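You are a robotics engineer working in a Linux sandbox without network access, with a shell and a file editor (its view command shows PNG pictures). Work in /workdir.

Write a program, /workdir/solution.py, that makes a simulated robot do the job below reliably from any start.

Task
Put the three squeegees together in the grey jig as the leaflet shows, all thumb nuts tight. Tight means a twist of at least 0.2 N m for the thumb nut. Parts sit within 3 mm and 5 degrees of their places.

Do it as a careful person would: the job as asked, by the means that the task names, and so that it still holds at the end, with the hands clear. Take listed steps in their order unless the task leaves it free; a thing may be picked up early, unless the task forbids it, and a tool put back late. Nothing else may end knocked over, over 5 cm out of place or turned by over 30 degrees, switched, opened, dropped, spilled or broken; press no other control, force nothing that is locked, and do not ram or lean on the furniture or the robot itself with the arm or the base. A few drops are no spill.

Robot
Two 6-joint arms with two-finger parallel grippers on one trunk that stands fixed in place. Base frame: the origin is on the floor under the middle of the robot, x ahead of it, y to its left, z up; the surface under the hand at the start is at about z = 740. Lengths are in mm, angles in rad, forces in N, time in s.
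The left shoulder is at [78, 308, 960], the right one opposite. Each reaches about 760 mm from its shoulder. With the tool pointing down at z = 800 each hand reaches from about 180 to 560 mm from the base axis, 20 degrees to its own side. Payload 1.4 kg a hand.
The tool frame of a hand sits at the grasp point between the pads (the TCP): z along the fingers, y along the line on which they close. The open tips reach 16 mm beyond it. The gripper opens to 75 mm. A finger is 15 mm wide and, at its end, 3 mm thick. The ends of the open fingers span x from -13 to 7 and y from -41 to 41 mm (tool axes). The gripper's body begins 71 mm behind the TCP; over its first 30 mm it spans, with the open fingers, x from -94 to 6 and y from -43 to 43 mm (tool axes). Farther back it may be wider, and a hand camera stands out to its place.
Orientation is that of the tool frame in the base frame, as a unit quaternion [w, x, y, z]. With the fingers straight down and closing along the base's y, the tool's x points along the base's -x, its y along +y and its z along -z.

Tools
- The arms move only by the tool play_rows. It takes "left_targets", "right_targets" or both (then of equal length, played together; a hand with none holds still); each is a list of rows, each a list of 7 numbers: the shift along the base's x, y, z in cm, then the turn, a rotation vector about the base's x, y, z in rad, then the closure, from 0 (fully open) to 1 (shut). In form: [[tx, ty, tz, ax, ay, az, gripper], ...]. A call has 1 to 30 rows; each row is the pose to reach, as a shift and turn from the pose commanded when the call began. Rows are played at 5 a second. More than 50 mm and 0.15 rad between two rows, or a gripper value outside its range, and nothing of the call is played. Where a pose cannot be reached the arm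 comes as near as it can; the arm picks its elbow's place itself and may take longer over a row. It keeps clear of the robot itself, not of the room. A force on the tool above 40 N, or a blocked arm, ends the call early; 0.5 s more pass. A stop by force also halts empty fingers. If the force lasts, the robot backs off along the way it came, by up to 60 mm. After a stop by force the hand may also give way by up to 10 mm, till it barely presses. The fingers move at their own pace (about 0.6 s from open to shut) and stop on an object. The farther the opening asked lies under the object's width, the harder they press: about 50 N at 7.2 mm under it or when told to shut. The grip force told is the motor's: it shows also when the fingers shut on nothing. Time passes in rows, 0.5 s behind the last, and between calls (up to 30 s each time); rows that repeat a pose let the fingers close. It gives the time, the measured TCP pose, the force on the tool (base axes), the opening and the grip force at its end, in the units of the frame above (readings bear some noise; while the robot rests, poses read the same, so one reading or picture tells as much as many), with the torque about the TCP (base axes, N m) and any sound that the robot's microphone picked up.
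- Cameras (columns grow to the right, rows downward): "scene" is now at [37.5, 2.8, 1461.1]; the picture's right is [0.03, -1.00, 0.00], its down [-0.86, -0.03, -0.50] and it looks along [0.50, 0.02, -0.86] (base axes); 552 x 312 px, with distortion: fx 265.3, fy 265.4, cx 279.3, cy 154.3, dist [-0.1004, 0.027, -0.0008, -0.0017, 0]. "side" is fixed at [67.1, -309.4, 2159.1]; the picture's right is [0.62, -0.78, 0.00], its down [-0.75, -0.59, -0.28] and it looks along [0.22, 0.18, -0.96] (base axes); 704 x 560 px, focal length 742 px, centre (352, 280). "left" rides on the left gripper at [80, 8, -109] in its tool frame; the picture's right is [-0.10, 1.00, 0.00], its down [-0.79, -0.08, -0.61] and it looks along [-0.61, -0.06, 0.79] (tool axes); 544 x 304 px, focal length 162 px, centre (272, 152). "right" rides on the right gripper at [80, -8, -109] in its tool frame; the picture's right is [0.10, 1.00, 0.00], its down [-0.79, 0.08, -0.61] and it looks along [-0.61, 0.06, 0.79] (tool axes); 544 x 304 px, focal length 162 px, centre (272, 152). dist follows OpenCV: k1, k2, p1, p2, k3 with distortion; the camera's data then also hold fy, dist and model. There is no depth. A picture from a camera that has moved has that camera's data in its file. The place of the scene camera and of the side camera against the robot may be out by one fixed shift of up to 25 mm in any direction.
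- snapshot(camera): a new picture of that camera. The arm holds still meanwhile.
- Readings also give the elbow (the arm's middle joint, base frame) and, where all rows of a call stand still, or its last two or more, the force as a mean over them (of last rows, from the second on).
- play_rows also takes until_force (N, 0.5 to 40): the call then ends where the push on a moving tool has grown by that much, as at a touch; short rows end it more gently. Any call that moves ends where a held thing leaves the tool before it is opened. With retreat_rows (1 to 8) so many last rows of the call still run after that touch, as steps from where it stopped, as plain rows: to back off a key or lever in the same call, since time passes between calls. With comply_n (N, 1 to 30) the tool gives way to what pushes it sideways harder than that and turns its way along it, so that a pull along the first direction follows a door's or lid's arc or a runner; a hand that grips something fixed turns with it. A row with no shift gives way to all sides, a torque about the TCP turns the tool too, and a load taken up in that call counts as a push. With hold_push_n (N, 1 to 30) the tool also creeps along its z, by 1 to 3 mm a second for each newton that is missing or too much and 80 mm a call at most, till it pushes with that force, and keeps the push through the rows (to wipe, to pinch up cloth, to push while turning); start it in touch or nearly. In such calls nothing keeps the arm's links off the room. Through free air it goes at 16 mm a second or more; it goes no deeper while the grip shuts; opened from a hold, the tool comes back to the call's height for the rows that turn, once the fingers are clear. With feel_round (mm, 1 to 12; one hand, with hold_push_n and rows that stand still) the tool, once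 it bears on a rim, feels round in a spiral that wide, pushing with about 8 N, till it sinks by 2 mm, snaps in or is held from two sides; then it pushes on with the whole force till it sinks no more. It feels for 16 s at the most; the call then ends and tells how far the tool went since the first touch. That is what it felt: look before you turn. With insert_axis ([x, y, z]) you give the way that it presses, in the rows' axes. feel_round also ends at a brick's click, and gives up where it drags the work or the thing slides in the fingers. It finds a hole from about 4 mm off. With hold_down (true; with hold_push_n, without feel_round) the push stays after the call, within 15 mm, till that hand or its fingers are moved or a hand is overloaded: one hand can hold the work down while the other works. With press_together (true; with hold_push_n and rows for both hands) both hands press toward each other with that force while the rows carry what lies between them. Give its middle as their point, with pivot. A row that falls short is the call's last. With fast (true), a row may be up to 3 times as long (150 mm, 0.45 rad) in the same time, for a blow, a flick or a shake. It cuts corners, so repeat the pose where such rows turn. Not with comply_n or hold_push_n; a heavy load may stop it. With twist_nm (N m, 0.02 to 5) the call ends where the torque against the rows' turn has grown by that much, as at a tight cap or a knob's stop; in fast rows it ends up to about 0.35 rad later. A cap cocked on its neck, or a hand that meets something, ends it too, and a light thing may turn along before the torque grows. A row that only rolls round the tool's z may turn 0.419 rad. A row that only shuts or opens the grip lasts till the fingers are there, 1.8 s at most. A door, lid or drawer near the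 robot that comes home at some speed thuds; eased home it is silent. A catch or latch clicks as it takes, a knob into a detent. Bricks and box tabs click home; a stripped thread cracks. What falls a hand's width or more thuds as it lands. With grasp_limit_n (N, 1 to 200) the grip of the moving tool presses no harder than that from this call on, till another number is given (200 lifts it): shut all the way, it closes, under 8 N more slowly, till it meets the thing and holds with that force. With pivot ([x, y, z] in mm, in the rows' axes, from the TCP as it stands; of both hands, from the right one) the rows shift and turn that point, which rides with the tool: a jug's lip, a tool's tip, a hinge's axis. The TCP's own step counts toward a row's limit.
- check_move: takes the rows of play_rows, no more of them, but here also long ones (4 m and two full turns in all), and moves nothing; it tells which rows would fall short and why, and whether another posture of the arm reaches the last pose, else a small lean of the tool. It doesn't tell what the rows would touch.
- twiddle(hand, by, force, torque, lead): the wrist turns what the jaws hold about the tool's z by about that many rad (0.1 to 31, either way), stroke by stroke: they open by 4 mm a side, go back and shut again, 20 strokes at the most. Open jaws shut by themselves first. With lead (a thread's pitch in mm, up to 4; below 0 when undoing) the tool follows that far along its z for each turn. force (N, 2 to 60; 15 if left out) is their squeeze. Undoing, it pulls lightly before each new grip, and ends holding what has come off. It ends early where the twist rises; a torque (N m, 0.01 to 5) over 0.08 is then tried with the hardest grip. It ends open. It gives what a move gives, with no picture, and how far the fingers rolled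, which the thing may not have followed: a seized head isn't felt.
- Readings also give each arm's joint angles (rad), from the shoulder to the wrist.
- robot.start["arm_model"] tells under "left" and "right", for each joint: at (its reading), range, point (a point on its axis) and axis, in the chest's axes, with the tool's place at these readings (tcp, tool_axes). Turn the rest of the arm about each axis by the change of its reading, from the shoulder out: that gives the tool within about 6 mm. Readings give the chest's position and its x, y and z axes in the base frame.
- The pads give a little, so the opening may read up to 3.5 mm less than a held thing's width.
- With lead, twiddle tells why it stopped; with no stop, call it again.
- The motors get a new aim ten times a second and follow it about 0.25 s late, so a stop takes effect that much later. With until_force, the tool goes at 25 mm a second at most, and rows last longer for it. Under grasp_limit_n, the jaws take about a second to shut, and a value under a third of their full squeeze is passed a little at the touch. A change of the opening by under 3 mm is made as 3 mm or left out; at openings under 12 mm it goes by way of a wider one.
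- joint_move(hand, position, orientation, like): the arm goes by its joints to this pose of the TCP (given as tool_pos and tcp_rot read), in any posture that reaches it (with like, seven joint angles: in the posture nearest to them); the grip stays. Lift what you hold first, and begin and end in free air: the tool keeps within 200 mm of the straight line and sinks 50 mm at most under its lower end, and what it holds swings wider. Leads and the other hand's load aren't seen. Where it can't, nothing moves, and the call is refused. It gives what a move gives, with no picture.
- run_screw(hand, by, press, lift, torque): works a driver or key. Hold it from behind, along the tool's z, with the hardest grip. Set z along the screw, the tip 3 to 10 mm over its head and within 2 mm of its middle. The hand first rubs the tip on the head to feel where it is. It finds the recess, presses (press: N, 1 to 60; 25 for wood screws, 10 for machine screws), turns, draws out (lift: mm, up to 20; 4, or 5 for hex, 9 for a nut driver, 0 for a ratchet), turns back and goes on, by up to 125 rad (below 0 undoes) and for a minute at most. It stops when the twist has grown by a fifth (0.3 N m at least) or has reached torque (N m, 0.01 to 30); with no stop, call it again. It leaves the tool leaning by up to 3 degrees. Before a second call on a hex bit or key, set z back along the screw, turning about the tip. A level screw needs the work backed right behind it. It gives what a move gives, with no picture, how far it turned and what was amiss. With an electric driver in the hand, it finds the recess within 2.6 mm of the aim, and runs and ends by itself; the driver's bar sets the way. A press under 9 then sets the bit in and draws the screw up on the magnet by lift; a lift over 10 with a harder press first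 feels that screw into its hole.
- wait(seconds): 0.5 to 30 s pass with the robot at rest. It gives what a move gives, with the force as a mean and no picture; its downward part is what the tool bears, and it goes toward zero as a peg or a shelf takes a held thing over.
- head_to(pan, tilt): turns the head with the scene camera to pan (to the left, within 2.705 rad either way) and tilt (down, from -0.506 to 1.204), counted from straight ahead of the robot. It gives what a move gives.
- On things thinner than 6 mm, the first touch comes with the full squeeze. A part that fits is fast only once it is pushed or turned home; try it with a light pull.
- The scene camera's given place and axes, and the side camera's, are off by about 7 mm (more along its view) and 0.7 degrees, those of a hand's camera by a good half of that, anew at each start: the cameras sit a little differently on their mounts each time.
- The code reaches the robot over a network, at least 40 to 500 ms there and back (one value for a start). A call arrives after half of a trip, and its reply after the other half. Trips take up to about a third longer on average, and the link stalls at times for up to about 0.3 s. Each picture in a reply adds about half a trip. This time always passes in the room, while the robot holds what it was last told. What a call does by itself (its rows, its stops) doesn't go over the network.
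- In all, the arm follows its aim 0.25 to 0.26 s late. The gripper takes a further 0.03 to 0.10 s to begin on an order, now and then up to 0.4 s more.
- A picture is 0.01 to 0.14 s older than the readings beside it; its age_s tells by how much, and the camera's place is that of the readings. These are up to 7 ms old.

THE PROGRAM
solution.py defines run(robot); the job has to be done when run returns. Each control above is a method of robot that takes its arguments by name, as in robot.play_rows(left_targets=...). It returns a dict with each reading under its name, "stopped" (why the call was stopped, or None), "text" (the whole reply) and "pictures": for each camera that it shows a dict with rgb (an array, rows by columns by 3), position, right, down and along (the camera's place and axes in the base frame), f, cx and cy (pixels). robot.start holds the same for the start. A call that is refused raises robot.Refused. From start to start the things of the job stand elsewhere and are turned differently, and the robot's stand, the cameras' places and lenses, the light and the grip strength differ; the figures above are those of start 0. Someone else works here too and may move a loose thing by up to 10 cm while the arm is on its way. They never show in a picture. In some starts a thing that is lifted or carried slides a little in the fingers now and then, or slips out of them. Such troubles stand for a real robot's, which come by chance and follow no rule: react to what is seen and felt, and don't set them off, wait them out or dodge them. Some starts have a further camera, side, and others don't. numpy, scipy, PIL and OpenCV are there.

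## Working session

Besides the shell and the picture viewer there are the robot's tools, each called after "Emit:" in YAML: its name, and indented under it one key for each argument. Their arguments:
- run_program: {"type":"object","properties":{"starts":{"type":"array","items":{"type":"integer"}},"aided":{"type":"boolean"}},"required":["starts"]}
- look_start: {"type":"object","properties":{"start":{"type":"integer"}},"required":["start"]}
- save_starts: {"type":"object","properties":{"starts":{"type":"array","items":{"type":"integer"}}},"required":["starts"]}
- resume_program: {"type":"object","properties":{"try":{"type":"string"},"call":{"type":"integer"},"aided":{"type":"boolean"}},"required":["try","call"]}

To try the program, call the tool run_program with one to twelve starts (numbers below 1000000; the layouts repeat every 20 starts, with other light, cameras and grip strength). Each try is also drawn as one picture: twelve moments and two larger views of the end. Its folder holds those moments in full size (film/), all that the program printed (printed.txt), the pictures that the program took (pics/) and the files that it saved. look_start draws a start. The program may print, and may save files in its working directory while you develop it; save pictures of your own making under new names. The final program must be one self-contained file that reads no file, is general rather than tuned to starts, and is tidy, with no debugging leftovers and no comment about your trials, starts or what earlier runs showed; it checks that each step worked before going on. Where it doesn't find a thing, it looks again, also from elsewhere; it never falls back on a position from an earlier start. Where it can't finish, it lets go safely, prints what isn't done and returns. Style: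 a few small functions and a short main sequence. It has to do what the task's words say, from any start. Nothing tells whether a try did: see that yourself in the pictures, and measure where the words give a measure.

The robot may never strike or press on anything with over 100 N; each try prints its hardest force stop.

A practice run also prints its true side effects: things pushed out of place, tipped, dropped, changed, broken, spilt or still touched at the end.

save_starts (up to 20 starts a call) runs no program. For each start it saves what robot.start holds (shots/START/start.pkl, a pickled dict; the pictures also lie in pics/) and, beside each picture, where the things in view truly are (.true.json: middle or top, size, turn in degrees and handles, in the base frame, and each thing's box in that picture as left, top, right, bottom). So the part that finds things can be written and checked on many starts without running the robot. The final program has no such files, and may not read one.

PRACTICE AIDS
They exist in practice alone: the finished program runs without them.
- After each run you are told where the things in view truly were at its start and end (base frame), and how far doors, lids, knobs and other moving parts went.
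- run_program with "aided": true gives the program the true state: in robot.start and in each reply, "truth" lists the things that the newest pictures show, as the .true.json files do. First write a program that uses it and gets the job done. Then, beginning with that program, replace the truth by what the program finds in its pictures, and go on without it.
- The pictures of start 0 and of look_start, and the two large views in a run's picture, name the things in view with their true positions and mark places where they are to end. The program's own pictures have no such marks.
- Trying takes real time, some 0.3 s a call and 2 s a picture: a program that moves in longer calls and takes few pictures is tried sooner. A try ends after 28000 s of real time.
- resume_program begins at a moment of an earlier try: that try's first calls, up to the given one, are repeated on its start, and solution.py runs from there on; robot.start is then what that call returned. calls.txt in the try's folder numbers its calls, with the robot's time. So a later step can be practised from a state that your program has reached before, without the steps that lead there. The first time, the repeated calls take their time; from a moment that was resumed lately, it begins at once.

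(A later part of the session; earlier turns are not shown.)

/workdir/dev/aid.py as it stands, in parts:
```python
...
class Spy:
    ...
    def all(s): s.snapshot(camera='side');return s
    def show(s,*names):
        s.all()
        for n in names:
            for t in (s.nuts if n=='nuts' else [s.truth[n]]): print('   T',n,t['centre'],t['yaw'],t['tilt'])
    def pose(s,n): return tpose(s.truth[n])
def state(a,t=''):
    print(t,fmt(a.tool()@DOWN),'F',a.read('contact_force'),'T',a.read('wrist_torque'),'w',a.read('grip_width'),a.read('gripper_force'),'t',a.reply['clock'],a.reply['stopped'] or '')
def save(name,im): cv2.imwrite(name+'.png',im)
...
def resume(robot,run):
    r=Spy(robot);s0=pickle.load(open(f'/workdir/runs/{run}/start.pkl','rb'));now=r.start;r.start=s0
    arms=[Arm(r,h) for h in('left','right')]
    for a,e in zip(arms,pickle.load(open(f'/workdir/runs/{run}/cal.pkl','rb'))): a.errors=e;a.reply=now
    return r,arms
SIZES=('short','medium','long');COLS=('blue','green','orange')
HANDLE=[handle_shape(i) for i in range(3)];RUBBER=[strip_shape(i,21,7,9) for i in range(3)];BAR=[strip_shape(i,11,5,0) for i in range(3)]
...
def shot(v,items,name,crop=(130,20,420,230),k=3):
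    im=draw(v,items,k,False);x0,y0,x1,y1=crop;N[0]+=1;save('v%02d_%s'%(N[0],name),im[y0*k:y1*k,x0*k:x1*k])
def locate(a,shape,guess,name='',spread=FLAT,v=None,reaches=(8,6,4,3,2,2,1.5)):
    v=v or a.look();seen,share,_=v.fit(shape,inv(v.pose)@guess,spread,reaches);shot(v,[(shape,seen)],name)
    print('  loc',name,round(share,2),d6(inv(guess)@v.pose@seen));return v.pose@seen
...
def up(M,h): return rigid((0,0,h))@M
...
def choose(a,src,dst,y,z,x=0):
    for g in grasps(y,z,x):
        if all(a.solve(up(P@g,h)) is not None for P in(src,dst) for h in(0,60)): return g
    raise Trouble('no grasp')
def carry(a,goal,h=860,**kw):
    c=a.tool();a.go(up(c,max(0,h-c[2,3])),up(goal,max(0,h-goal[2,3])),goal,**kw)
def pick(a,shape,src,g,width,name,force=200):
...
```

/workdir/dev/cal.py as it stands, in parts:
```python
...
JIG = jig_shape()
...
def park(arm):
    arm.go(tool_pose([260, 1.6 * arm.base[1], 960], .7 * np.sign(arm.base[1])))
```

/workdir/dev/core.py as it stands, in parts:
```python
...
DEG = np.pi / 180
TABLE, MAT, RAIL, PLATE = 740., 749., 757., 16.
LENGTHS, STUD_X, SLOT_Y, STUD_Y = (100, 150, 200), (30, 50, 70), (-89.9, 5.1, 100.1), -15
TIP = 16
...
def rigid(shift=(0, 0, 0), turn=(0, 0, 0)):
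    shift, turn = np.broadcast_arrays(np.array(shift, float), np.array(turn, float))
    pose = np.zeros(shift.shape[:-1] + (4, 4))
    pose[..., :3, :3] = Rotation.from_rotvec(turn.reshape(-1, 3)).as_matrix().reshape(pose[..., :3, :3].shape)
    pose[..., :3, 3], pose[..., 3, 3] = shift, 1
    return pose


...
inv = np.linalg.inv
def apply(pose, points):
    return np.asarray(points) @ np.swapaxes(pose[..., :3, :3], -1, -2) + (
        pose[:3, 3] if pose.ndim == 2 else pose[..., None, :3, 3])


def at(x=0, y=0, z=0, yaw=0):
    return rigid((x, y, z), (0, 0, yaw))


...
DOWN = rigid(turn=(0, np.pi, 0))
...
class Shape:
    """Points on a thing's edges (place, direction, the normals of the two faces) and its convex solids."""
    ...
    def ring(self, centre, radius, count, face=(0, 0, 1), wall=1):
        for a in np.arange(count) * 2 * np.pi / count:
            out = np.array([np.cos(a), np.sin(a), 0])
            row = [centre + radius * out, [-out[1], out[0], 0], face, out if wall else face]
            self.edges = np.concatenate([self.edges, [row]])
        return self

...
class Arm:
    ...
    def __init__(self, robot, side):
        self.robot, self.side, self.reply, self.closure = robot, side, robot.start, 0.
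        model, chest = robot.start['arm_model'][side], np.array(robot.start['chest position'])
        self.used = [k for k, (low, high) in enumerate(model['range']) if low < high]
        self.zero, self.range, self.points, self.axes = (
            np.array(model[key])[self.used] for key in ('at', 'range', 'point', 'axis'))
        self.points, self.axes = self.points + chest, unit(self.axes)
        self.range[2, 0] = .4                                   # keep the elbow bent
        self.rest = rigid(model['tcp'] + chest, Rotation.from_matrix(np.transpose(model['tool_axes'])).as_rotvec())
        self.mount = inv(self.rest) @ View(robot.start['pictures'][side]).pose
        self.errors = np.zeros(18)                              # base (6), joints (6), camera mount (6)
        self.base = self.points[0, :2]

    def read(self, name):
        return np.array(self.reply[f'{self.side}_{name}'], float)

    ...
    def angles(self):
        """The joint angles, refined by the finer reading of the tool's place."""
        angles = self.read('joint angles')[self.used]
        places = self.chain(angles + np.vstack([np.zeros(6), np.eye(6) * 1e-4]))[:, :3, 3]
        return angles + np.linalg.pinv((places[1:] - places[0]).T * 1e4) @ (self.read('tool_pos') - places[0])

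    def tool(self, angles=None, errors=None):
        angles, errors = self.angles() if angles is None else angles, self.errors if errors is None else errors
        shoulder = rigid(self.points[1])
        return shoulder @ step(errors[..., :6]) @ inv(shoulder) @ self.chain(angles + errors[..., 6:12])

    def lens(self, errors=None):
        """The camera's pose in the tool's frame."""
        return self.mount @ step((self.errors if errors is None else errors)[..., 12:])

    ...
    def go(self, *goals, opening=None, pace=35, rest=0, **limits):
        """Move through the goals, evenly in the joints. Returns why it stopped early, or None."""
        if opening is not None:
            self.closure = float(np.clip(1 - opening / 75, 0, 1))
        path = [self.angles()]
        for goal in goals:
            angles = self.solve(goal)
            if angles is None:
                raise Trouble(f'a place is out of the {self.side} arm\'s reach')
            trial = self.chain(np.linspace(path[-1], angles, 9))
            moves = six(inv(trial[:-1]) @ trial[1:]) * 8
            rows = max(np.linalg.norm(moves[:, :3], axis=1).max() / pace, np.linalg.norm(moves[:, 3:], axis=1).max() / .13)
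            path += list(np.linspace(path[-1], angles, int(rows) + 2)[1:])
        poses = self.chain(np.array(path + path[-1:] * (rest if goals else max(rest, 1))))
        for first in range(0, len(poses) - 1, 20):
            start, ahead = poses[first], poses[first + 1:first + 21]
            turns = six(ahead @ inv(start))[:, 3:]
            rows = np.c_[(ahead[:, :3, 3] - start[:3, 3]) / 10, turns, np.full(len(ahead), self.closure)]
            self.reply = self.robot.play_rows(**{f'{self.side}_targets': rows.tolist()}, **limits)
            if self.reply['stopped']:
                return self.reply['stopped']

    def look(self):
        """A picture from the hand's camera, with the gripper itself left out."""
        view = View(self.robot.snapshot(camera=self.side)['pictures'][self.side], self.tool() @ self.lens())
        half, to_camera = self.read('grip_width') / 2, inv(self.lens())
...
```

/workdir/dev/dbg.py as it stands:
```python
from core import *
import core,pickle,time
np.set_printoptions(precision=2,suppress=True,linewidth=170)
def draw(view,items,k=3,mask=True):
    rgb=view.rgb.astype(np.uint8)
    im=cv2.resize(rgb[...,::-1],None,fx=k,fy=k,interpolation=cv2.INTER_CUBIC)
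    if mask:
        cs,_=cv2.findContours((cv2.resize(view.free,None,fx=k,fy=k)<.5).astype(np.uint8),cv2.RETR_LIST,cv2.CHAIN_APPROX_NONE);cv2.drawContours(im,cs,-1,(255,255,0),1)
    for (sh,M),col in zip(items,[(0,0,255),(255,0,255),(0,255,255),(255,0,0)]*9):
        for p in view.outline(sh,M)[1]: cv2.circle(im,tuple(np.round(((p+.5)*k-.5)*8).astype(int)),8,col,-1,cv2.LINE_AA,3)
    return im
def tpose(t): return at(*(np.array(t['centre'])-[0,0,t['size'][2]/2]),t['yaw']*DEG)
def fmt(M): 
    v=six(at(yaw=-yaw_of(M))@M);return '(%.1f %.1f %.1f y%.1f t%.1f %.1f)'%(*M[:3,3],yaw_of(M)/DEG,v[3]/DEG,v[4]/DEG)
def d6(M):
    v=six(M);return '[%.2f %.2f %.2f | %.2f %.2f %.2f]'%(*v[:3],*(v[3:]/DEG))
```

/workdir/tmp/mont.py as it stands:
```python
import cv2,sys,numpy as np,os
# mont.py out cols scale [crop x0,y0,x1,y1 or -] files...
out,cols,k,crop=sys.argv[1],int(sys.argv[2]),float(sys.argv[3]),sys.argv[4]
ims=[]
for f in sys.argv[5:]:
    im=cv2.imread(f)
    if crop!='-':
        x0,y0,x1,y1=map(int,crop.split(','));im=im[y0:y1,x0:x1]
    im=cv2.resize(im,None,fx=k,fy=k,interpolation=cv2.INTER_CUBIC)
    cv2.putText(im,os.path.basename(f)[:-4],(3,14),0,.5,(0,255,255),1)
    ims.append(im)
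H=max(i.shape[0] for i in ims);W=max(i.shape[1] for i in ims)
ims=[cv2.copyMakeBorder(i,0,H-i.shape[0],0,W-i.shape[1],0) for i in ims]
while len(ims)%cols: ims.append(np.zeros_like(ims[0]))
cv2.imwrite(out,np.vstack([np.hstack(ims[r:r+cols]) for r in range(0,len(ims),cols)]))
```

View /workdir/tmp/z1.png

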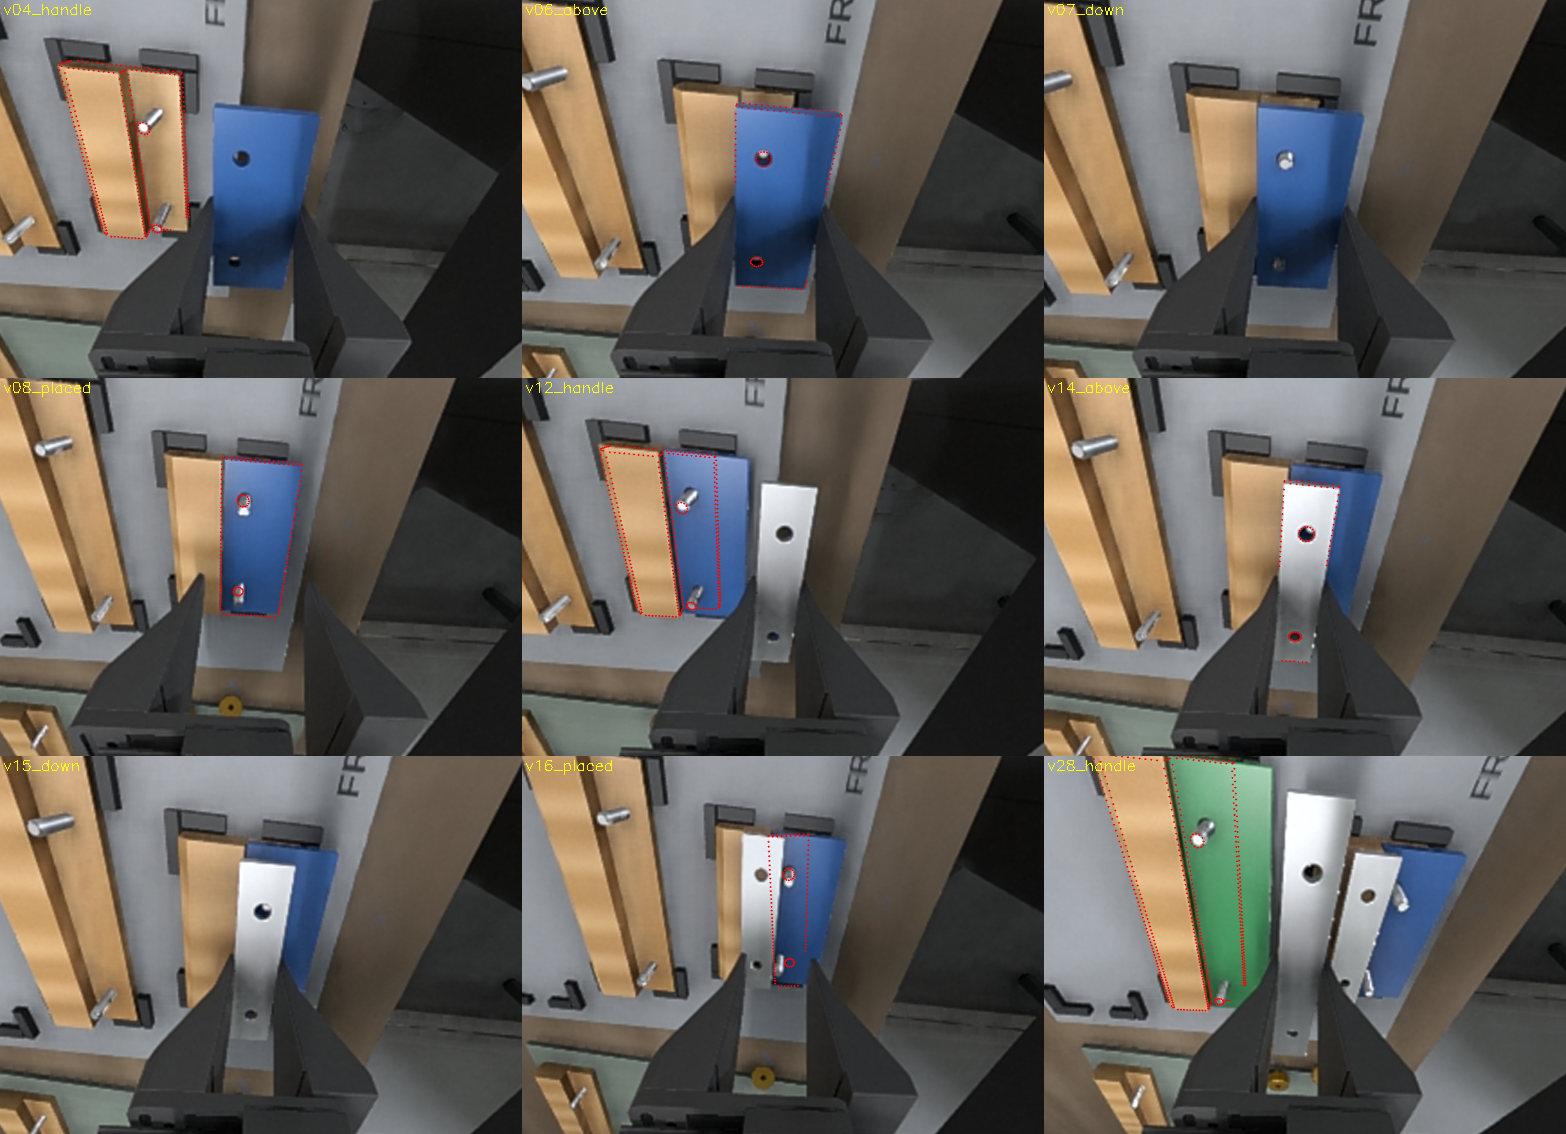

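```bash
cd /workdir; cat >> dev/aid.py <<'E'
SEAT={'rubber':at(0,-24,8),'bar':at(0,-15,15)}
def solids(sh):
    s=Shape();s.solids=list(sh.solids);return s
def work(levels):
    w=Shape().add(JIG)
    for i,n in enumerate(levels):
        slot=at(0,SLOT_Y[i],PLATE)
        if n>0:w.add(HANDLE[i],slot)
        if n>1:w.add(RUBBER[i],slot@SEAT['rubber'])
        if n>2:w.add(BAR[i],slot@SEAT['bar'])
    return w
def cover(v,a,sh,hold): v.cover(apply(inv(a.lens())@hold,sh.edges[:,0]))
def find_handle(a,v,jig,levels,i):
    w=work(levels);jig=locate(a,w,jig,'work',v=v);slot=at(0,SLOT_Y[i],PLATE)
    sh=Shape().add(HANDLE[i]).add(solids(w),inv(slot))
    return jig,locate(a,sh,jig@slot,'handle',(.6,.6,.2,.001,.001,.008),v,(2,1.5,1.5))
E
cat > solution.py <<'E'
import sys;sys.path.insert(0,'/workdir/dev')
from aid import *
def run(robot):
    r,(L,R)=resume(robot,'009_start1');levels=[1,1,0]
    for i,kind in((0,'rubber'),(0,'bar'),(1,'rubber'),(1,'bar')):
        n,sh,w=(COLS[i]+' rubber',RUBBER[i],42) if kind=='rubber' else (SIZES[i]+' bar',BAR[i],22);seat=SEAT[kind]
        H=r.all().pose(SIZES[i]+' handle');jig=r.pose('jig')
        g=choose(R,r.pose(n),H@seat,0,-1);print(n,d6(g))
        hold=pick(R,sh,r.pose(n),g,w,kind)
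        def over(z,y=0,x=0): return H@at(x,seat[1,3]+y,z)@inv(hold)
        carry(R,over(48,-50));v=R.look()
        hold=inv(R.tool())@locate(R,sh,R.tool()@hold,'held',(1,1,1,.02,.02,.02),v,(3,2,1.5))
        cover(v,R,sh,hold);jig,H=find_handle(R,v,jig,levels,i)
        R.go(over(40))
        for x,y in(((0,1),(0,2),(0,3),(0,-1),(0,-2),(0,-3),(1,0),(2,0),(3,0),(-1,0),(-2,0),(-3,0)) if (i,kind)==(0,'bar') else ())+((0,0),):
            R.go(over(38,y,x));R.go(over(37,y,x));e0=d6(inv(H@at(0,seat[1,3]))@R.tool()@hold)
            R.go(over(24,y,x),until_force=8,rest=2,pace=2);print('TOL',x,y,e0[:18],d6(inv(H@at(0,seat[1,3]))@R.tool()@hold),R.read('contact_force'),bool(R.reply['stopped']))
            if x or y: R.go(up(R.tool(),40-(inv(H)@R.tool()@hold)[2,3]))
        R.go(over(21),until_force=8,rest=2,pace=2)
        R.go(opening=w+10,rest=3);R.go(up(R.tool(),40));levels[i]+=1;find_handle(R,R.look(),jig,levels,i);r.show(n,'jig')
    park(R)
E
```

```text
(no output)
```

Emit:
resume_program:
  try: "009_start1"
  call: 116
  aided: true

```text
start 1: the program ran to its end; ended at 374 s after 142 calls; force stops 0; side effects: none; picture: runs/011_start1/film.png
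truly, at the start (base frame, mm): squeegee jig middle [450.0, 50.0, 752.0], turned -90.0 degrees; long squeegee handle middle [576.0, 360.0, 766.0], turned -95.0 degrees; orange squeegee rubber middle [587.0, -223.0, 760.0], turned -87.0 degrees; long clamp bar middle [384.0, -235.0, 759.0], turned -87.0 degrees; medium squeegee handle middle [489.0, 367.0, 766.0], turned -95.0 degrees; green squeegee rubber middle [519.0, -227.0, 760.0], turned -87.0 degrees; medium clamp bar middle [334.0, -238.0, 759.0], turned -87.0 degrees; short squeegee handle middle [402.0, 375.0, 766.0], turned -95.0 degrees; blue squeegee rubber middle [451.0, -231.0, 760.0], turned -87.0 degrees; short clamp bar middle [284.0, -241.0, 759.0], turned -87.0 degrees; thumb nut middle [367.0, 484.0, 757.0], turned 55.0 degrees; thumb nut middle [332.0, 377.0, 757.0], turned -73.0 degrees; thumb nut middle [495.0, 478.0, 757.0], turned -47.0 degrees; thumb nut middle [293.0, 330.0, 757.0], turned 109.0 degrees; thumb nut middle [396.0, 257.0, 757.0], turned 120.0 degrees; thumb nut middle [347.0, 246.0, 752.0], turned 173.0 degrees
truly, at the end (base frame, mm): squeegee jig middle [450.0, 50.0, 752.0], turned -90.0 degrees; long squeegee handle middle [576.0, 360.0, 766.0], turned -95.0 degrees; orange squeegee rubber middle [587.0, -223.0, 760.0], turned -87.0 degrees; long clamp bar middle [384.0, -235.0, 759.0], turned -87.0 degrees; medium squeegee handle middle [456.0, 49.0, 773.0], turned -90.0 degrees; green squeegee rubber middle [431.0, 49.0, 768.0], turned -90.0 degrees; medium clamp bar middle [440.0, 49.0, 774.0], turned -90.0 degrees; short squeegee handle middle [360.0, 51.0, 773.0], turned -90.0 degrees; blue squeegee rubber middle [336.0, 51.0, 768.0], turned -90.0 degrees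; short clamp bar middle [344.0, 51.0, 774.0], turned -91.0 degrees; thumb nut middle [367.0, 484.0, 757.0], turned 55.0 degrees; thumb nut middle [332.0, 377.0, 757.0], turned -73.0 degrees; thumb nut middle [495.0, 478.0, 757.0], turned -47.0 degrees; thumb nut middle [293.0, 330.0, 757.0], turned 109.0 degrees; thumb nut middle [396.0, 257.0, 757.0], turned 120.0 degrees; thumb nut middle [347.0, 246.0, 752.0], turned 173.0 degrees
43 31.08 | -0.01 0.10 0.01] [ 0.2 -0.9  0.2] True
TOL 3 0 [3.54 -0.71 36.88  [2.54 0.57 31.40 | 0.02 0.14 -0.12] [-0.5 -0.3  0.8] True
TOL -1 0 [-0.27 -0.67 36.69 [-1.33 -0.65 23.70 | 0.02 -0.19 -0.11] [ 0.5  0.5 -0.3] False
TOL -2 0 [-2.48 -0.98 37.14 [-1.95 0.17 25.68 | 0.31 0.18 -0.14] [-0.8 -0.2 -0.6] False
TOL -3 0 [-2.35 -0.60 36.81 [-3.88 0.39 32.63 | -0.02 0.13 -0.01] [-0.9 -1.  -0.1] True
TOL 0 0 [-0.34 -0.39 37.97 [-0.42 0.45 26.22 | 0.17 -0.00 0.21] [ 0.8  0.8 -0.1] False
  loc work 0.72 [0.22 0.42 0.91 | 0.19 -0.36 0.07]
  loc handle 0.88 [-0.15 -0.29 -0.14 | 0.01 0.01 -0.04]
   T short bar [344.0, 51.0, 774.0] -91.0 0
   T jig [450.0, 50.0, 752.0] -90.0 0
green rubber [2.23 -0.00 14.84 | -179.56 0.00 12.56]
  loc rubber_src 0.92 [1.59 1.90 1.23 | 0.05 -0.43 0.51]
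  loc rubber_src2 0.96 [-0.37 0.24 1.26 | 0.25 -0.28 -0.09]
  settle 2 [0.04 0.25 0.21 | 0.12 0.10 0.10]
 down (521.6 -230.0 776.7 y93.4 t-0.6 -7.2) F [ 2.2  0.5 -0.4] T [-0.02 -0.01 -0.01] w 54.0 0.1 t 313.6 
 shut (521.3 -230.0 776.5 y93.4 t-0.5 -7.2) F [-0.3 -0.2  1.8] T [0.02 0.05 0.02] w 41.0 53.8 t 315.2 
  loc rubber_held 0.91 [0.06 0.24 -0.63 | 0.51 0.09 0.05]
  loc held 0.95 [-0.05 0.05 -0.01 | -0.15 0.29 -0.08]
  loc work 0.72 [-0.84 -0.14 0.59 | -0.55 0.52 -0.15]
  loc handle 0.77 [0.03 -0.02 0.26 | 0.01 0.01 -0.02]
TOL 0 0 [0.97 -0.55 37.35  [-1.30 0.38 26.02 | 0.08 0.10 0.23] [-0.7 -0.6 -0.7] False
  loc work 0.69 [-0.70 -0.77 -0.36 | -0.31 -0.47 0.22]
  loc handle 0.69 [-0.09 0.19 -0.04 | 0.01 0.00 -0.14]
   T green rubber [431.0, 49.0, 768.0] -90.0 0
   T jig [450.0, 50.0, 752.0] -90.0 0
medium bar [2.23 -0.00 14.84 | -179.56 0.00 12.56]
  loc bar_src 0.95 [2.79 0.26 -0.18 | -0.07 -0.42 0.52]
  loc bar_src2 0.93 [1.48 -0.06 0.39 | -0.04 -0.11 -0.29]
  settle 2 [-0.27 -0.31 0.06 | -0.06 0.03 0.04]
 down (335.0 -243.5 771.9 y93.3 t0.1 -7.5) F [-0.3  0.   0.7] T [0. 0. 0.] w 34.0 0.0 t 346.4 
 shut (335.1 -243.4 772.0 y93.3 t0.0 -7.5) F [0.6 0.  0.7] T [ 0.03  0.01 -0.02] w 20.9 53.8 t 348.1 
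  loc bar_held 0.89 [-1.39 0.57 -0.07 | 0.65 0.26 0.29]
  loc held 0.9 [-0.06 -0.03 -0.08 | 0.02 0.08 0.07]
  loc work 0.64 [-0.62 -0.45 0.47 | -0.55 0.12 -0.14]
  loc handle 0.7 [0.17 0.07 0.12 | 0.02 -0.00 -0.07]
TOL 0 0 [-0.65 0.41 38.03  [-0.41 0.23 32.16 | 0.27 0.06 0.18] [-2.8 -2.1 -0.1] True
  loc work 0.69 [-2.60 2.94 1.83 | 0.09 -0.01 0.21]
  loc handle 0.83 [0.18 0.40 -0.16 | 0.01 0.02 -0.23]
   T medium bar [440.0, 49.0, 774.0] -90.0 0
   T jig [450.0, 50.0, 752.0] -90.0 0
```

```bash
cd /workdir; grep -E "TOL|loc (work|handle)|  T " runs/011_start1/printed.txt | cut -c1-170; tail -1 runs/011_start1/calls.txt
```

```text
  loc work 0.79 [0.23 -2.17 -0.94 | -0.69 0.20 -0.18]
  loc handle 0.78 [-0.23 0.02 -0.00 | 0.01 -0.01 -0.08]
TOL 0 0 [0.69 0.22 37.32 | [0.54 -0.40 32.71 | 0.05 -0.24 0.12] [ 0.8 -1.3  0.9] True
  loc work 0.71 [-1.31 -0.49 1.07 | -0.18 0.16 0.19]
  loc handle 0.81 [-0.34 -0.16 -0.01 | 0.01 0.01 0.05]
   T blue rubber [335.0, 50.0, 782.0] -88.0 51
   T jig [450.0, 50.0, 752.0] -90.0 0
  loc work 0.7 [0.91 -1.52 -0.09 | -0.67 0.21 -0.29]
  loc handle 0.71 [-0.28 0.00 -0.01 | 0.00 -0.00 -0.03]
TOL 0 1 [0.88 0.69 37.10 | [-0.43 1.48 25.51 | -0.10 -0.02 0.01] [-1.1 -0.6 -0.2] False
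TOL 0 2 [0.12 1.55 37.18 | [-0.16 1.44 25.88 | -0.22 0.13 0.04] [0.  1.1 0. ] False
TOL 0 3 [-0.12 3.16 38.13  [0.82 1.94 31.64 | -0.08 -0.16 0.15] [ 0.3 -0.8 -0.6] True
TOL 0 -1 [0.66 -1.91 36.96  [0.41 -1.91 31.17 | 0.07 -0.14 -0.12] [-1.  -1.3 -0.4] True
TOL 0 -2 [0.27 -2.56 38.48  [-0.56 -3.07 31.28 | -0.08 0.25 0.12] [0.7 0.4 1.3] True
TOL 0 -3 [-1.04 -3.29 38.19 [0.41 -3.67 31.23 | 0.21 0.07 -0.05] [-0.6 -0.7 -0.2] True
TOL 1 0 [0.80 0.71 37.59 | [1.46 -0.45 31.18 | -0.09 0.03 0.06] [-1.1 -0.6 -0.9] True
TOL 2 0 [1.89 -0.52 37.86  [2.27 -0.43 31.08 | -0.01 0.10 0.01] [ 0.2 -0.9  0.2] True
TOL 3 0 [3.54 -0.71 36.88  [2.54 0.57 31.40 | 0.02 0.14 -0.12] [-0.5 -0.3  0.8] True
TOL -1 0 [-0.27 -0.67 36.69 [-1.33 -0.65 23.70 | 0.02 -0.19 -0.11] [ 0.5  0.5 -0.3] False
TOL -2 0 [-2.48 -0.98 37.14 [-1.95 0.17 25.68 | 0.31 0.18 -0.14] [-0.8 -0.2 -0.6] False
TOL -3 0 [-2.35 -0.60 36.81 [-3.88 0.39 32.63 | -0.02 0.13 -0.01] [-0.9 -1.  -0.1] True
TOL 0 0 [-0.34 -0.39 37.97 [-0.42 0.45 26.22 | 0.17 -0.00 0.21] [ 0.8  0.8 -0.1] False
  loc work 0.72 [0.22 0.42 0.91 | 0.19 -0.36 0.07]
  loc handle 0.88 [-0.15 -0.29 -0.14 | 0.01 0.01 -0.04]
   T short bar [344.0, 51.0, 774.0] -91.0 0
   T jig [450.0, 50.0, 752.0] -90.0 0
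  loc work 0.72 [-0.84 -0.14 0.59 | -0.55 0.52 -0.15]
  loc handle 0.77 [0.03 -0.02 0.26 | 0.01 0.01 -0.02]
TOL 0 0 [0.97 -0.55 37.35  [-1.30 0.38 26.02 | 0.08 0.10 0.23] [-0.7 -0.6 -0.7] False
  loc work 0.69 [-0.70 -0.77 -0.36 | -0.31 -0.47 0.22]
  loc handle 0.69 [-0.09 0.19 -0.04 | 0.01 0.00 -0.14]
   T green rubber [431.0, 49.0, 768.0] -90.0 0
   T jig [450.0, 50.0, 752.0] -90.0 0
  loc work 0.64 [-0.62 -0.45 0.47 | -0.55 0.12 -0.14]
  loc handle 0.7 [0.17 0.07 0.12 | 0.02 -0.00 -0.07]
TOL 0 0 [-0.65 0.41 38.03  [-0.41 0.23 32.16 | 0.27 0.06 0.18] [-2.8 -2.1 -0.1] True
  loc work 0.69 [-2.60 2.94 1.83 | 0.09 -0.01 0.21]
  loc handle 0.83 [0.18 0.40 -0.16 | 0.01 0.02 -0.23]
   T medium bar [440.0, 49.0, 774.0] -90.0 0
   T jig [450.0, 50.0, 752.0] -90.0 0
258 374.3 s play_rows
```

```bash
cd /workdir; sed -e 's/pos \[[^]]*\]//; s/ F .*//' runs/006_start6/printed.txt | head -40 | cut -c1-130
```

```text
  err [0.5 1.4 0.8] [ 0.05 -0.1  -0.2 ] dq [-0.16 -0.09 -0.22  0.16  0.13 -0.37]
  err [0.9 0.1 1.5] [-0.01 -0.26 -0.15] dq [-0.03 -0.21 -0.08  0.01  0.21 -0.1 ]
hold  err [0.8 0.1 1.5] [-0.01 -0.26 -0.15] dq [-0.03 -0.21 -0.08  0.12  0.21 -0.1 ]
hold  err [0.8 0.1 1.5] [-0.01 -0.26 -0.15] dq [-0.03 -0.21 -0.08  0.12  0.21 -0.1 ]
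[0.5, 0, 0]  err [0.3 0.1 1.5] [-0.01 -0.26 -0.15] dq [-0.   -0.31  0.1   0.04  0.21 -0.07]
[0.5, 0, 0]  err [0.7 0.7 1.1] [ 0.1  -0.21 -0.04] dq [-0.09 -0.13 -0.   -0.04  0.21 -0.05]
[0.5, 0, 0]  err [0.2 0.9 0.9] [ 0.1  -0.21 -0.04] dq [-0.07 -0.23  0.18 -0.12  0.21 -0.02]
[0.5, 0, 0]  err [-0.3  0.9  0.9] [ 0.1  -0.21 -0.04] dq [-0.04 -0.33  0.37 -0.2   0.21  0.  ]
[0.5, 0, 0]  err [ 0.3 -0.1 -0.1] [ 0.1  -0.21 -0.04] dq [ 0.09 -0.09  0.15 -0.17  0.21  0.03]
[-0.5, 0, 0]  err [ 0.1  0.1 -0.2] [ 0.1  -0.21 -0.04] dq [-0.04  0.01  0.02 -0.09  0.21  0.  ]
[-0.5, 0, 0]  err [ 0.6  0.1 -0.2] [ 0.1  -0.21 -0.04] dq [-0.07  0.11 -0.16 -0.01  0.21 -0.02]
[-0.5, 0, 0]  err [-0.5  0.4 -1.4] [ 0.26 -0.01 -0.15] dq [ 0.02  0.1   0.17 -0.15  0.21  0.01]
[-0.5, 0, 0]  err [-0.5  1.  -1. ] [ 0.21  0.1  -0.15] dq [-0.   -0.02  0.22 -0.07  0.21 -0.07]
[-0.5, 0, 0]  err [-0.6  0.7 -0.9] [ 0.21  0.1  -0.15] dq [-0.03  0.02  0.09  0.01  0.21 -0.04]
[0, 0.5, 0]  err [-0.6  0.2 -0.9] [ 0.21  0.1  -0.15] dq [0.03 0.06 0.01 0.04 0.21 0.02]
[0, 0.5, 0]  err [-0.5  0.6 -0.2] [ 0.2  -0.16 -0.04] dq [-0.02 -0.12  0.23 -0.1   0.21  0.02]
[0, 0.5, 0]  err [ 0.   0.4 -0.1] [ 0.2  -0.16 -0.04] dq [ 0.04  0.03 -0.02 -0.01  0.21  0.08]
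[0, 0.5, 0]  err [ 0.  -0.3 -0.4] [ 0.2  -0.16  0.11] dq [ 0.1   0.07  0.02 -0.03  0.21  0.14]
[0, -0.5, 0]  err [ 0.   0.2 -0.4] [ 0.2  -0.16  0.11] dq [ 0.04  0.03  0.09 -0.07  0.21  0.08]
[0, -0.5, 0]  err [-0.1  0.2 -0.2] [ 0.2  -0.16 -0.04] dq [ 0.09 -0.01  0.05 -0.04  0.21  0.08]
[0, -0.5, 0]  err [-0.1  0.8 -0.5] [ 0.2  -0.16 -0.04] dq [-0.08 -0.05  0.24 -0.13  0.21 -0.04]
[0, -0.5, 0]  err [-0.3  0.8 -0.6] [ 0.2  -0.16 -0.04] dq [-0.03 -0.09  0.32 -0.16  0.21 -0.04]
[0, 0, -0.5]  err [-0.3  0.8 -0.1] [ 0.2  -0.16 -0.04] dq [-0.03 -0.14  0.27 -0.08  0.21 -0.04]
[0, 0, -0.5]  err [0.  0.2 0.4] [ 0.1  -0.21 -0.04] dq [ 0.09 -0.18  0.23 -0.1   0.21 -0.04]
[0, 0, -0.5]  err [0.  0.2 0.9] [ 0.1  -0.21 -0.04] dq [ 0.09 -0.22  0.18 -0.01  0.21 -0.04]
[2, 0, 0]  err [0.  0.2 0.4] [ 0.1  -0.21 -0.04] dq [ 0.07 -0.23  0.29 -0.22  0.21  0.06]
[-2, 0, 0]  err [-0.2  0.5 -0.7] [ 0.26 -0.01 -0.04] dq [ 0.09 -0.05  0.18 -0.01  0.21 -0.04]
[0, 2, 0]  err [-0.6 -0.3 -0.6] [ 0.26 -0.01  0.11] dq [0.1  0.06 0.05 0.   0.21 0.2 ]
[0, -2, 0]  err [-0.9  0.5 -0.6] [ 0.26 -0.01 -0.04] dq [ 0.09 -0.11  0.47 -0.24  0.21 -0.04]
yaw 0.005  err [0.  0.1 0.2] [ 0.1  -0.21 -0.43] dq [ 0.1  -0.06  0.1  -0.09  0.21 -0.32]
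yaw 0.005  err [0.2 0.3 0.1] [ 0.1  -0.21 -0.21] dq [-0.01 -0.13  0.07 -0.05  0.21 -0.25]
yaw 0.005  err [ 0.1  0.2 -0.1] [ 0.1  -0.21 -0.13] dq [ 0.11 -0.08 -0.01 -0.13  0.21 -0.07]
yaw 0.005  err [ 0.   0.1 -0.3] [ 0.15 -0.05 -0.01] dq [ 0.12 -0.03  0.02 -0.09  0.21  0.05]
yaw -0.005  err [ 0.2  0.2 -0.2] [ 0.15 -0.05  0.27] dq [ 0.11 -0.08  0.1  -0.13  0.21  0.33]
yaw -0.005  err [0.  0.  0.2] [ 0.15 -0.05  0.26] dq [-0.01 -0.01  0.01  0.06  0.21  0.21]
yaw -0.005  err [0.3 0.1 0.3] [ 0.2  -0.16  0.18] dq [-0.02 -0.06 -0.02  0.02  0.21  0.2 ]
yaw -0.005  err [0.3 0.1 0.3] [ 0.2  -0.16  0.47] dq [-0.03 -0.11  0.06 -0.01  0.21  0.48]
  err [-0.4  2.1  1.5] [ 0.23 -0.23  0.11] dq [ 0.19 -0.27 -0.04  0.05 -0.22  0.13]
  err [-0.2  0.1  0.1] [ 0.09  0.21 -0.4 ] dq [ 0.01  0.12 -0.23  0.23 -0.13  0.38]
[1, 0, 0]  err [-0.3  0.6  0.7] [ 0.16 -0.03 -0.31] dq [ 0.07 -0.05 -0.06  0.12 -0.13  0.33]
```

```bash
cd /workdir; python3 - <<'E'
s=open('dev/core.py').read()
s=s.replace("        self.base = self.points[0, :2]\n","        self.base, self.aim = self.points[0, :2], self.angles()\n")
s=s.replace("        path = [self.angles()]\n","        path = [self.aim]\n")
s=s.replace("""            if self.reply['stopped']:
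                return self.reply['stopped']
""","""            if self.reply['stopped']:
                break
        # The aim is lost at a stop; otherwise the readings only keep it from drifting.
        self.aim = path[-1] + (self.angles() - path[-1]) * (1 if self.reply['stopped'] else .2)
        return self.reply['stopped']
""")
open('dev/core.py','w').write(s)
s=open('dev/aid.py').read()
s=s.replace("a.errors=e;a.reply=now","a.errors=e;a.reply=now;a.aim=a.angles()")
s+='''
def nut_shape():
    n=Shape().ring(np.array([0,0,16]),13,40).ring(np.array([0,0,6]),13,40,(0,0,-1)).ring(np.array([0,0,16]),3.1,12,wall=0)
    for k in range(1):
        a=np.arange(16)*np.pi/8;n.solids.append(np.r_[np.c_[np.cos(a),np.sin(a),0*a,0*a-12.7],[[0,0,1,-16],[0,0,-1,6]]])
    return n
NUT=nut_shape()
def call(a,name,**kw):
    a.reply=getattr(a.robot,name)(**kw);a.aim=a.angles();return a.reply
def short(t): return ' / '.join(l for l in t.splitlines() if not l.startswith(('left_','right_','chest','head','clock')))[:700]
'''
open('dev/aid.py','w').write(s)
E
cat > solution.py <<'E'
import sys;sys.path.insert(0,'/workdir/dev')
from aid import *
def run(robot):
    r,(L,R)=resume(robot,'009_start1');levels=[3,3,0];i=0
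    jig=r.all().pose('jig');t=min(r.nuts,key=lambda t:np.hypot(t['centre'][0]-332,t['centre'][1]-377))
    src=at(*t['centre'][:2],749,-40*DEG);g=at(0,0,6+TIP)@DOWN
    hold=pick(L,NUT,src,g,26,'nut');print(d6(hold))
    H=jig@at(0,SLOT_Y[i],PLATE)
    def over(z,yaw=0,back=0):
        S=H@at(-STUD_X[i],STUD_Y,z);return at(*S[:3,3],yaw*DEG)@at(-back)@DOWN@rigid(-hold[:3,3])
    carry(L,over(44,-90,45));v=L.look()
    hold=inv(L.tool())@locate(L,NUT,L.tool()@hold,'held',(1,1,1,.02,.02,.02),v,(3,2,1.5))
    cover(v,L,NUT,hold);jig,H=find_handle(L,v,jig,levels,i)
    L.go(over(40,-90));L.go(over(40,0));L.go(over(37,0));shot(L.look(),[],'above')
    def rep(t):print(t,d6(inv(H@at(-STUD_X[i],STUD_Y))@L.tool()@hold)[:20],L.read('contact_force'),L.read('wrist_torque'),L.read('grip_width'),bool(L.reply['stopped']))
    rep('above')
    for z in(35,34,33,32,31,30,29):
        L.go(over(z,0));rep(z)
        if L.read('contact_force')[2]>5:break
    shot(L.look(),[],'down')
    for y in(-30,-60,-90,-120):
        L.go(over(z,y));rep('yaw%d'%y)
    L.go(opening=36,rest=3);shot(L.look(),[],'open');r.all();print([(t['centre'],t['yaw'],t['tilt']) for t in r.nuts if t['centre'][2]>770])
E
```

```text
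(no output)
```

Emit:
resume_program:
  try: "011_start1"
  call: 258
  aided: true

```text
start 1: the program ran to its end; ended at 419 s after 33 calls; force stops 0; side effects: none; picture: runs/012_start1/film.png
truly, at the start (base frame, mm): squeegee jig middle [450.0, 50.0, 752.0], turned -90.0 degrees; long squeegee handle middle [576.0, 360.0, 766.0], turned -95.0 degrees; orange squeegee rubber middle [587.0, -223.0, 760.0], turned -87.0 degrees; long clamp bar middle [384.0, -235.0, 759.0], turned -87.0 degrees; medium squeegee handle middle [489.0, 367.0, 766.0], turned -95.0 degrees; green squeegee rubber middle [519.0, -227.0, 760.0], turned -87.0 degrees; medium clamp bar middle [334.0, -238.0, 759.0], turned -87.0 degrees; short squeegee handle middle [402.0, 375.0, 766.0], turned -95.0 degrees; blue squeegee rubber middle [451.0, -231.0, 760.0], turned -87.0 degrees; short clamp bar middle [284.0, -241.0, 759.0], turned -87.0 degrees; thumb nut middle [367.0, 484.0, 757.0], turned 55.0 degrees; thumb nut middle [332.0, 377.0, 757.0], turned -73.0 degrees; thumb nut middle [495.0, 478.0, 757.0], turned -47.0 degrees; thumb nut middle [293.0, 330.0, 757.0], turned 109.0 degrees; thumb nut middle [396.0, 257.0, 757.0], turned 120.0 degrees; thumb nut middle [347.0, 246.0, 752.0], turned 173.0 degrees
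truly, at the end (base frame, mm): squeegee jig middle [450.0, 50.0, 752.0], turned -90.0 degrees; long squeegee handle middle [576.0, 360.0, 766.0], turned -95.0 degrees; orange squeegee rubber middle [587.0, -223.0, 760.0], turned -87.0 degrees; long clamp bar middle [384.0, -235.0, 759.0], turned -87.0 degrees; medium squeegee handle middle [456.0, 49.0, 773.0], turned -90.0 degrees; green squeegee rubber middle [431.0, 49.0, 768.0], turned -90.0 degrees; medium clamp bar middle [440.0, 49.0, 774.0], turned -90.0 degrees; short squeegee handle middle [360.0, 51.0, 773.0], turned -90.0 degrees; blue squeegee rubber middle [336.0, 51.0, 768.0], turned -90.0 degrees; short clamp bar middle [344.0, 51.0, 774.0], turned -91.0 degrees; thumb nut middle [367.0, 484.0, 757.0], turned 55.0 degrees; thumb nut middle [357.0, 147.0, 764.0], turned 94.0 degrees; thumb nut middle [495.0, 478.0, 757.0], turned -47.0 degrees; thumb nut middle [293.0, 330.0, 757.0], turned 109.0 degrees; thumb nut middle [396.0, 257.0, 757.0], turned 120.0 degrees; thumb nut middle [347.0, 246.0, 752.0], turned 173.0 degrees
  loc nut_src 0.86 [-0.80 2.08 -0.93 | 0.01 -0.23 -1.78]
  loc nut_src2 0.8 [0.64 -0.29 -0.36 | 0.01 -0.12 0.16]
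  settle 2 [0.48 -0.09 -0.66 | -0.11 -0.03 -0.07]
 down (333.0 378.7 769.5 y-41.7 t0.1 -0.4) F [ 0.4 -0.8  0.6] T [-0.02  0.02  0.02] w 38.2 0.1 t 385.7 
 shut (333.0 378.7 769.2 y-41.6 t0.0 -0.4) F [ 0.5  0.4 -0.4] T [ 0.02  0.04 -0.01] w 24.9 54.3 t 387.4 
  loc nut_held 0.98 [-1.06 -0.23 0.80 | 0.54 6.13 0.00]
[1.02 -0.38 20.65 | 0.01 -173.85 0.79]
  loc held 0.98 [-0.08 0.02 -0.16 | 0.08 0.58 0.00]
  loc work 0.72 [-0.68 -1.33 0.89 | -0.63 -0.27 -0.09]
  loc handle 0.68 [-0.81 -0.37 -0.10 | 0.00 -0.00 -0.06]
above [-0.85 0.07 37.18 |  [-1.2  1.2 -0.2] [0.02 0.02 0.02] 24.9 False
35 [-0.77 0.11 35.49 |  [ 0.2 -0.8  0.2] [ 0.03 -0.02 -0.01] 24.9 False
34 [-0.67 0.55 34.60 |  [-0.3  0.3  0.8] [ 0.    0.03 -0.01] 24.9 False
33 [-1.03 -0.40 33.10 | [-2.3  0.1 -0.9] [ 0.    0.03 -0.03] 24.9 False
32 [-0.55 -0.38 32.30 | [-0.1 -0.1  0.2] [ 0.02 -0.02  0.02] 24.9 False
31 [0.05 -0.05 30.61 |  [-0.3  0.2 -0.3] [0.02 0.   0.02] 24.9 False
30 [-0.35 -0.22 28.94 | [ 0.5  0.  -1.4] [-0.03  0.    0.01] 24.9 False
29 [0.15 -0.51 28.83 |  [-0.5  1.   0.3] [ 0.02  0.   -0.02] 24.9 False
yaw-30 [0.93 0.40 28.91 | - [-0.8  0.7 -0.6] [ 0.02 -0.02 -0.02] 24.9 False
yaw-60 [0.35 -0.51 28.41 |  [-0.4  0.7 -1.1] [-0.02  0.03  0.04] 24.9 False
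yaw-90 [-0.03 0.94 28.36 |  [ 0.7 -0.2  0.8] [ 0.01 -0.01  0.02] 24.9 False
yaw-120 [0.48 -0.61 28.48 |  [ 1.4 -0.1  0.1] [-0.03  0.   -0.03] 24.9 False
[]
```

```bash
cd /workdir; python3 tmp/mont.py tmp/z1.png 3 1.2 220,200,640,520 runs/012_start1/v0[234789]*.png
```

```text
(no output)
```

View /workdir/tmp/z1.png

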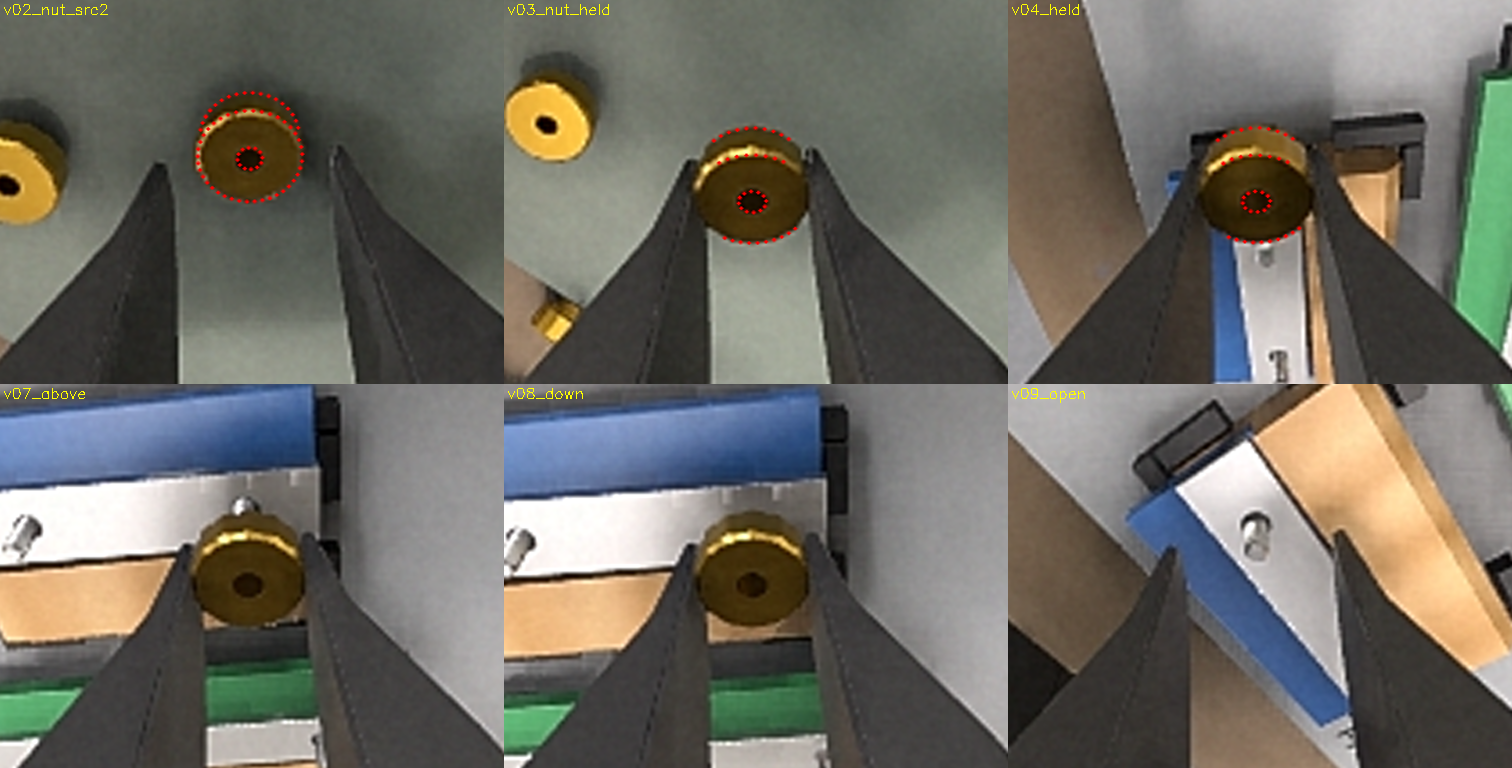

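```bash
cd /workdir; python3 - <<'E'
s=open('solution.py').read()
s=s.replace("for z in(35,34,33,32,31,30,29):","for z in range(33,15,-1):")
open('solution.py','w').write(s)
E
```

```text
(no output)
```

Emit:
resume_program:
  try: "011_start1"
  call: 258
  aided: true

```text
start 1: the program ran to its end; ended at 420 s after 34 calls; force stops 0; side effects: sq nut long2 is still touched; picture: runs/013_start1/film.png
truly, at the start (base frame, mm): squeegee jig middle [450.0, 50.0, 752.0], turned -90.0 degrees; long squeegee handle middle [576.0, 360.0, 766.0], turned -95.0 degrees; orange squeegee rubber middle [587.0, -223.0, 760.0], turned -87.0 degrees; long clamp bar middle [384.0, -235.0, 759.0], turned -87.0 degrees; medium squeegee handle middle [489.0, 367.0, 766.0], turned -95.0 degrees; green squeegee rubber middle [519.0, -227.0, 760.0], turned -87.0 degrees; medium clamp bar middle [334.0, -238.0, 759.0], turned -87.0 degrees; short squeegee handle middle [402.0, 375.0, 766.0], turned -95.0 degrees; blue squeegee rubber middle [451.0, -231.0, 760.0], turned -87.0 degrees; short clamp bar middle [284.0, -241.0, 759.0], turned -87.0 degrees; thumb nut middle [367.0, 484.0, 757.0], turned 55.0 degrees; thumb nut middle [332.0, 377.0, 757.0], turned -73.0 degrees; thumb nut middle [495.0, 478.0, 757.0], turned -47.0 degrees; thumb nut middle [293.0, 330.0, 757.0], turned 109.0 degrees; thumb nut middle [396.0, 257.0, 757.0], turned 120.0 degrees; thumb nut middle [347.0, 246.0, 752.0], turned 173.0 degrees
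truly, at the end (base frame, mm): squeegee jig middle [450.0, 50.0, 752.0], turned -90.0 degrees; long squeegee handle middle [576.0, 360.0, 766.0], turned -95.0 degrees; orange squeegee rubber middle [587.0, -223.0, 760.0], turned -87.0 degrees; long clamp bar middle [384.0, -235.0, 759.0], turned -87.0 degrees; medium squeegee handle middle [456.0, 49.0, 773.0], turned -90.0 degrees; green squeegee rubber middle [431.0, 49.0, 768.0], turned -90.0 degrees; medium clamp bar middle [440.0, 49.0, 774.0], turned -90.0 degrees; short squeegee handle middle [359.0, 51.0, 773.0], turned -90.0 degrees; blue squeegee rubber middle [336.0, 51.0, 768.0], turned -90.0 degrees; short clamp bar middle [344.0, 51.0, 774.0], turned -91.0 degrees; thumb nut middle [367.0, 484.0, 757.0], turned 55.0 degrees; thumb nut middle [349.0, 81.0, 794.0], turned -139.0 degrees; thumb nut middle [495.0, 478.0, 757.0], turned -47.0 degrees; thumb nut middle [293.0, 330.0, 757.0], turned 109.0 degrees; thumb nut middle [396.0, 257.0, 757.0], turned 120.0 degrees; thumb nut middle [347.0, 246.0, 752.0], turned 173.0 degrees
  loc nut_src 0.84 [-0.87 2.16 -1.22 | 0.13 -0.15 -8.22]
  loc nut_src2 0.83 [1.28 -1.02 -0.09 | -0.07 -0.19 1.23]
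  settle 2 [0.30 0.39 0.06 | 0.17 0.12 0.06]
 down (332.8 377.5 769.5 y-47.0 t-0.1 -0.2) F [ 0.2 -0.4  0.7] T [ 0.01 -0.01 -0.03] w 38.2 0.1 t 384.9 
 shut (332.8 377.7 769.7 y-47.1 t-0.1 -0.3) F [ 0.3  0.3 -0.7] T [-0.01  0.01  0.01] w 24.9 54.2 t 386.6 
  loc nut_held 1.0 [-0.89 -0.44 0.31 | 0.40 5.93 0.00]
[0.86 -0.46 21.72 | -0.11 -174.14 0.80]
  loc held 0.95 [-0.27 -0.03 0.12 | 0.03 0.44 0.00]
  loc work 0.72 [-0.49 -1.40 0.90 | -0.65 -0.28 -0.05]
  loc handle 0.71 [-0.79 -0.25 -0.10 | 0.00 -0.00 0.13]
above [-0.66 0.10 37.58 |  [ 0.1 -0.3 -0.8] [ 0.02 -0.02 -0.01] 24.9 False
33 [-1.13 0.25 34.01 |  [-0.9 -0.3 -0.2] [-0.02 -0.01 -0.02] 24.9 False
32 [-0.94 -0.03 32.71 | [0.6 0.1 0.6] [0.03 0.02 0.05] 24.9 False
31 [-0.15 0.30 31.31 |  [ 0.6 -0.1  0.1] [ 0.01 -0.01 -0.07] 24.9 False
30 [0.04 -0.41 30.70 |  [ 0.7 -0.1  0.4] [-0.02  0.03  0.01] 24.9 False
29 [-0.10 -0.11 29.52 | [ 0.3 -0.2 -0.5] [-0.01  0.01  0.  ] 24.9 False
28 [-0.31 0.31 28.03 |  [ 0.6 -0.2 -0.2] [-0.01  0.    0.02] 24.9 False
27 [-0.24 0.01 27.63 |  [-0.8  0.4  2.9] [0.02 0.01 0.02] 24.9 False
26 [-0.24 0.22 27.34 |  [-0.8 -0.3  3.5] [0.03 0.02 0.02] 24.9 False
25 [0.06 -0.18 26.93 |  [0.3 0.2 6.7] [-0.02 -0.04  0.02] 24.9 False
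yaw-30 [0.37 0.10 26.82 | - [-0.5  0.6  7.3] [-0.03 -0.06  0.01] 24.9 False
yaw-60 [0.99 0.99 27.03 | - [0.5 0.4 7.3] [ 0.    0.03 -0.01] 24.9 False
yaw-90 [0.52 2.15 26.94 | 1 [ 0.  -2.   9.7] [-0.03  0.01  0.02] 24.9 False
yaw-120 [1.68 1.88 26.59 | 3 [-2.1 -2.4 13. ] [-0.01  0.05  0.01] 24.9 False
[([349.0, 81.0, 794.0], -139.0, 35)]
```

```bash
cd /workdir; python3 tmp/mont.py tmp/z1.png 3 1.2 220,200,640,520 runs/013_start1/v0[789]*.png; grep -n "" runs/013_start1/calls.txt | tail -22 | tr '\n' ';'
```

```text
271:271 392.5 s snapshot;272:272 394.1 s play_rows;273:273 397.6 s play_rows;274:274 398.7 s play_rows;275:275 399.1 s snapshot;276:276 400.4 s play_rows;277:277 401.5 s play_rows;278:278 402.6 s play_rows;279:279 403.7 s play_rows;280:280 404.8 s play_rows;281:281 405.9 s play_rows;282:282 407.0 s play_rows;283:283 408.1 s play_rows;284:284 409.2 s play_rows;285:285 409.5 s snapshot;286:286 411.6 s play_rows;287:287 413.5 s play_rows;288:288 415.4 s play_rows;289:289 417.3 s play_rows;290:290 418.8 s play_rows;291:291 419.2 s snapshot;292:292 419.8 s snapshot;
```

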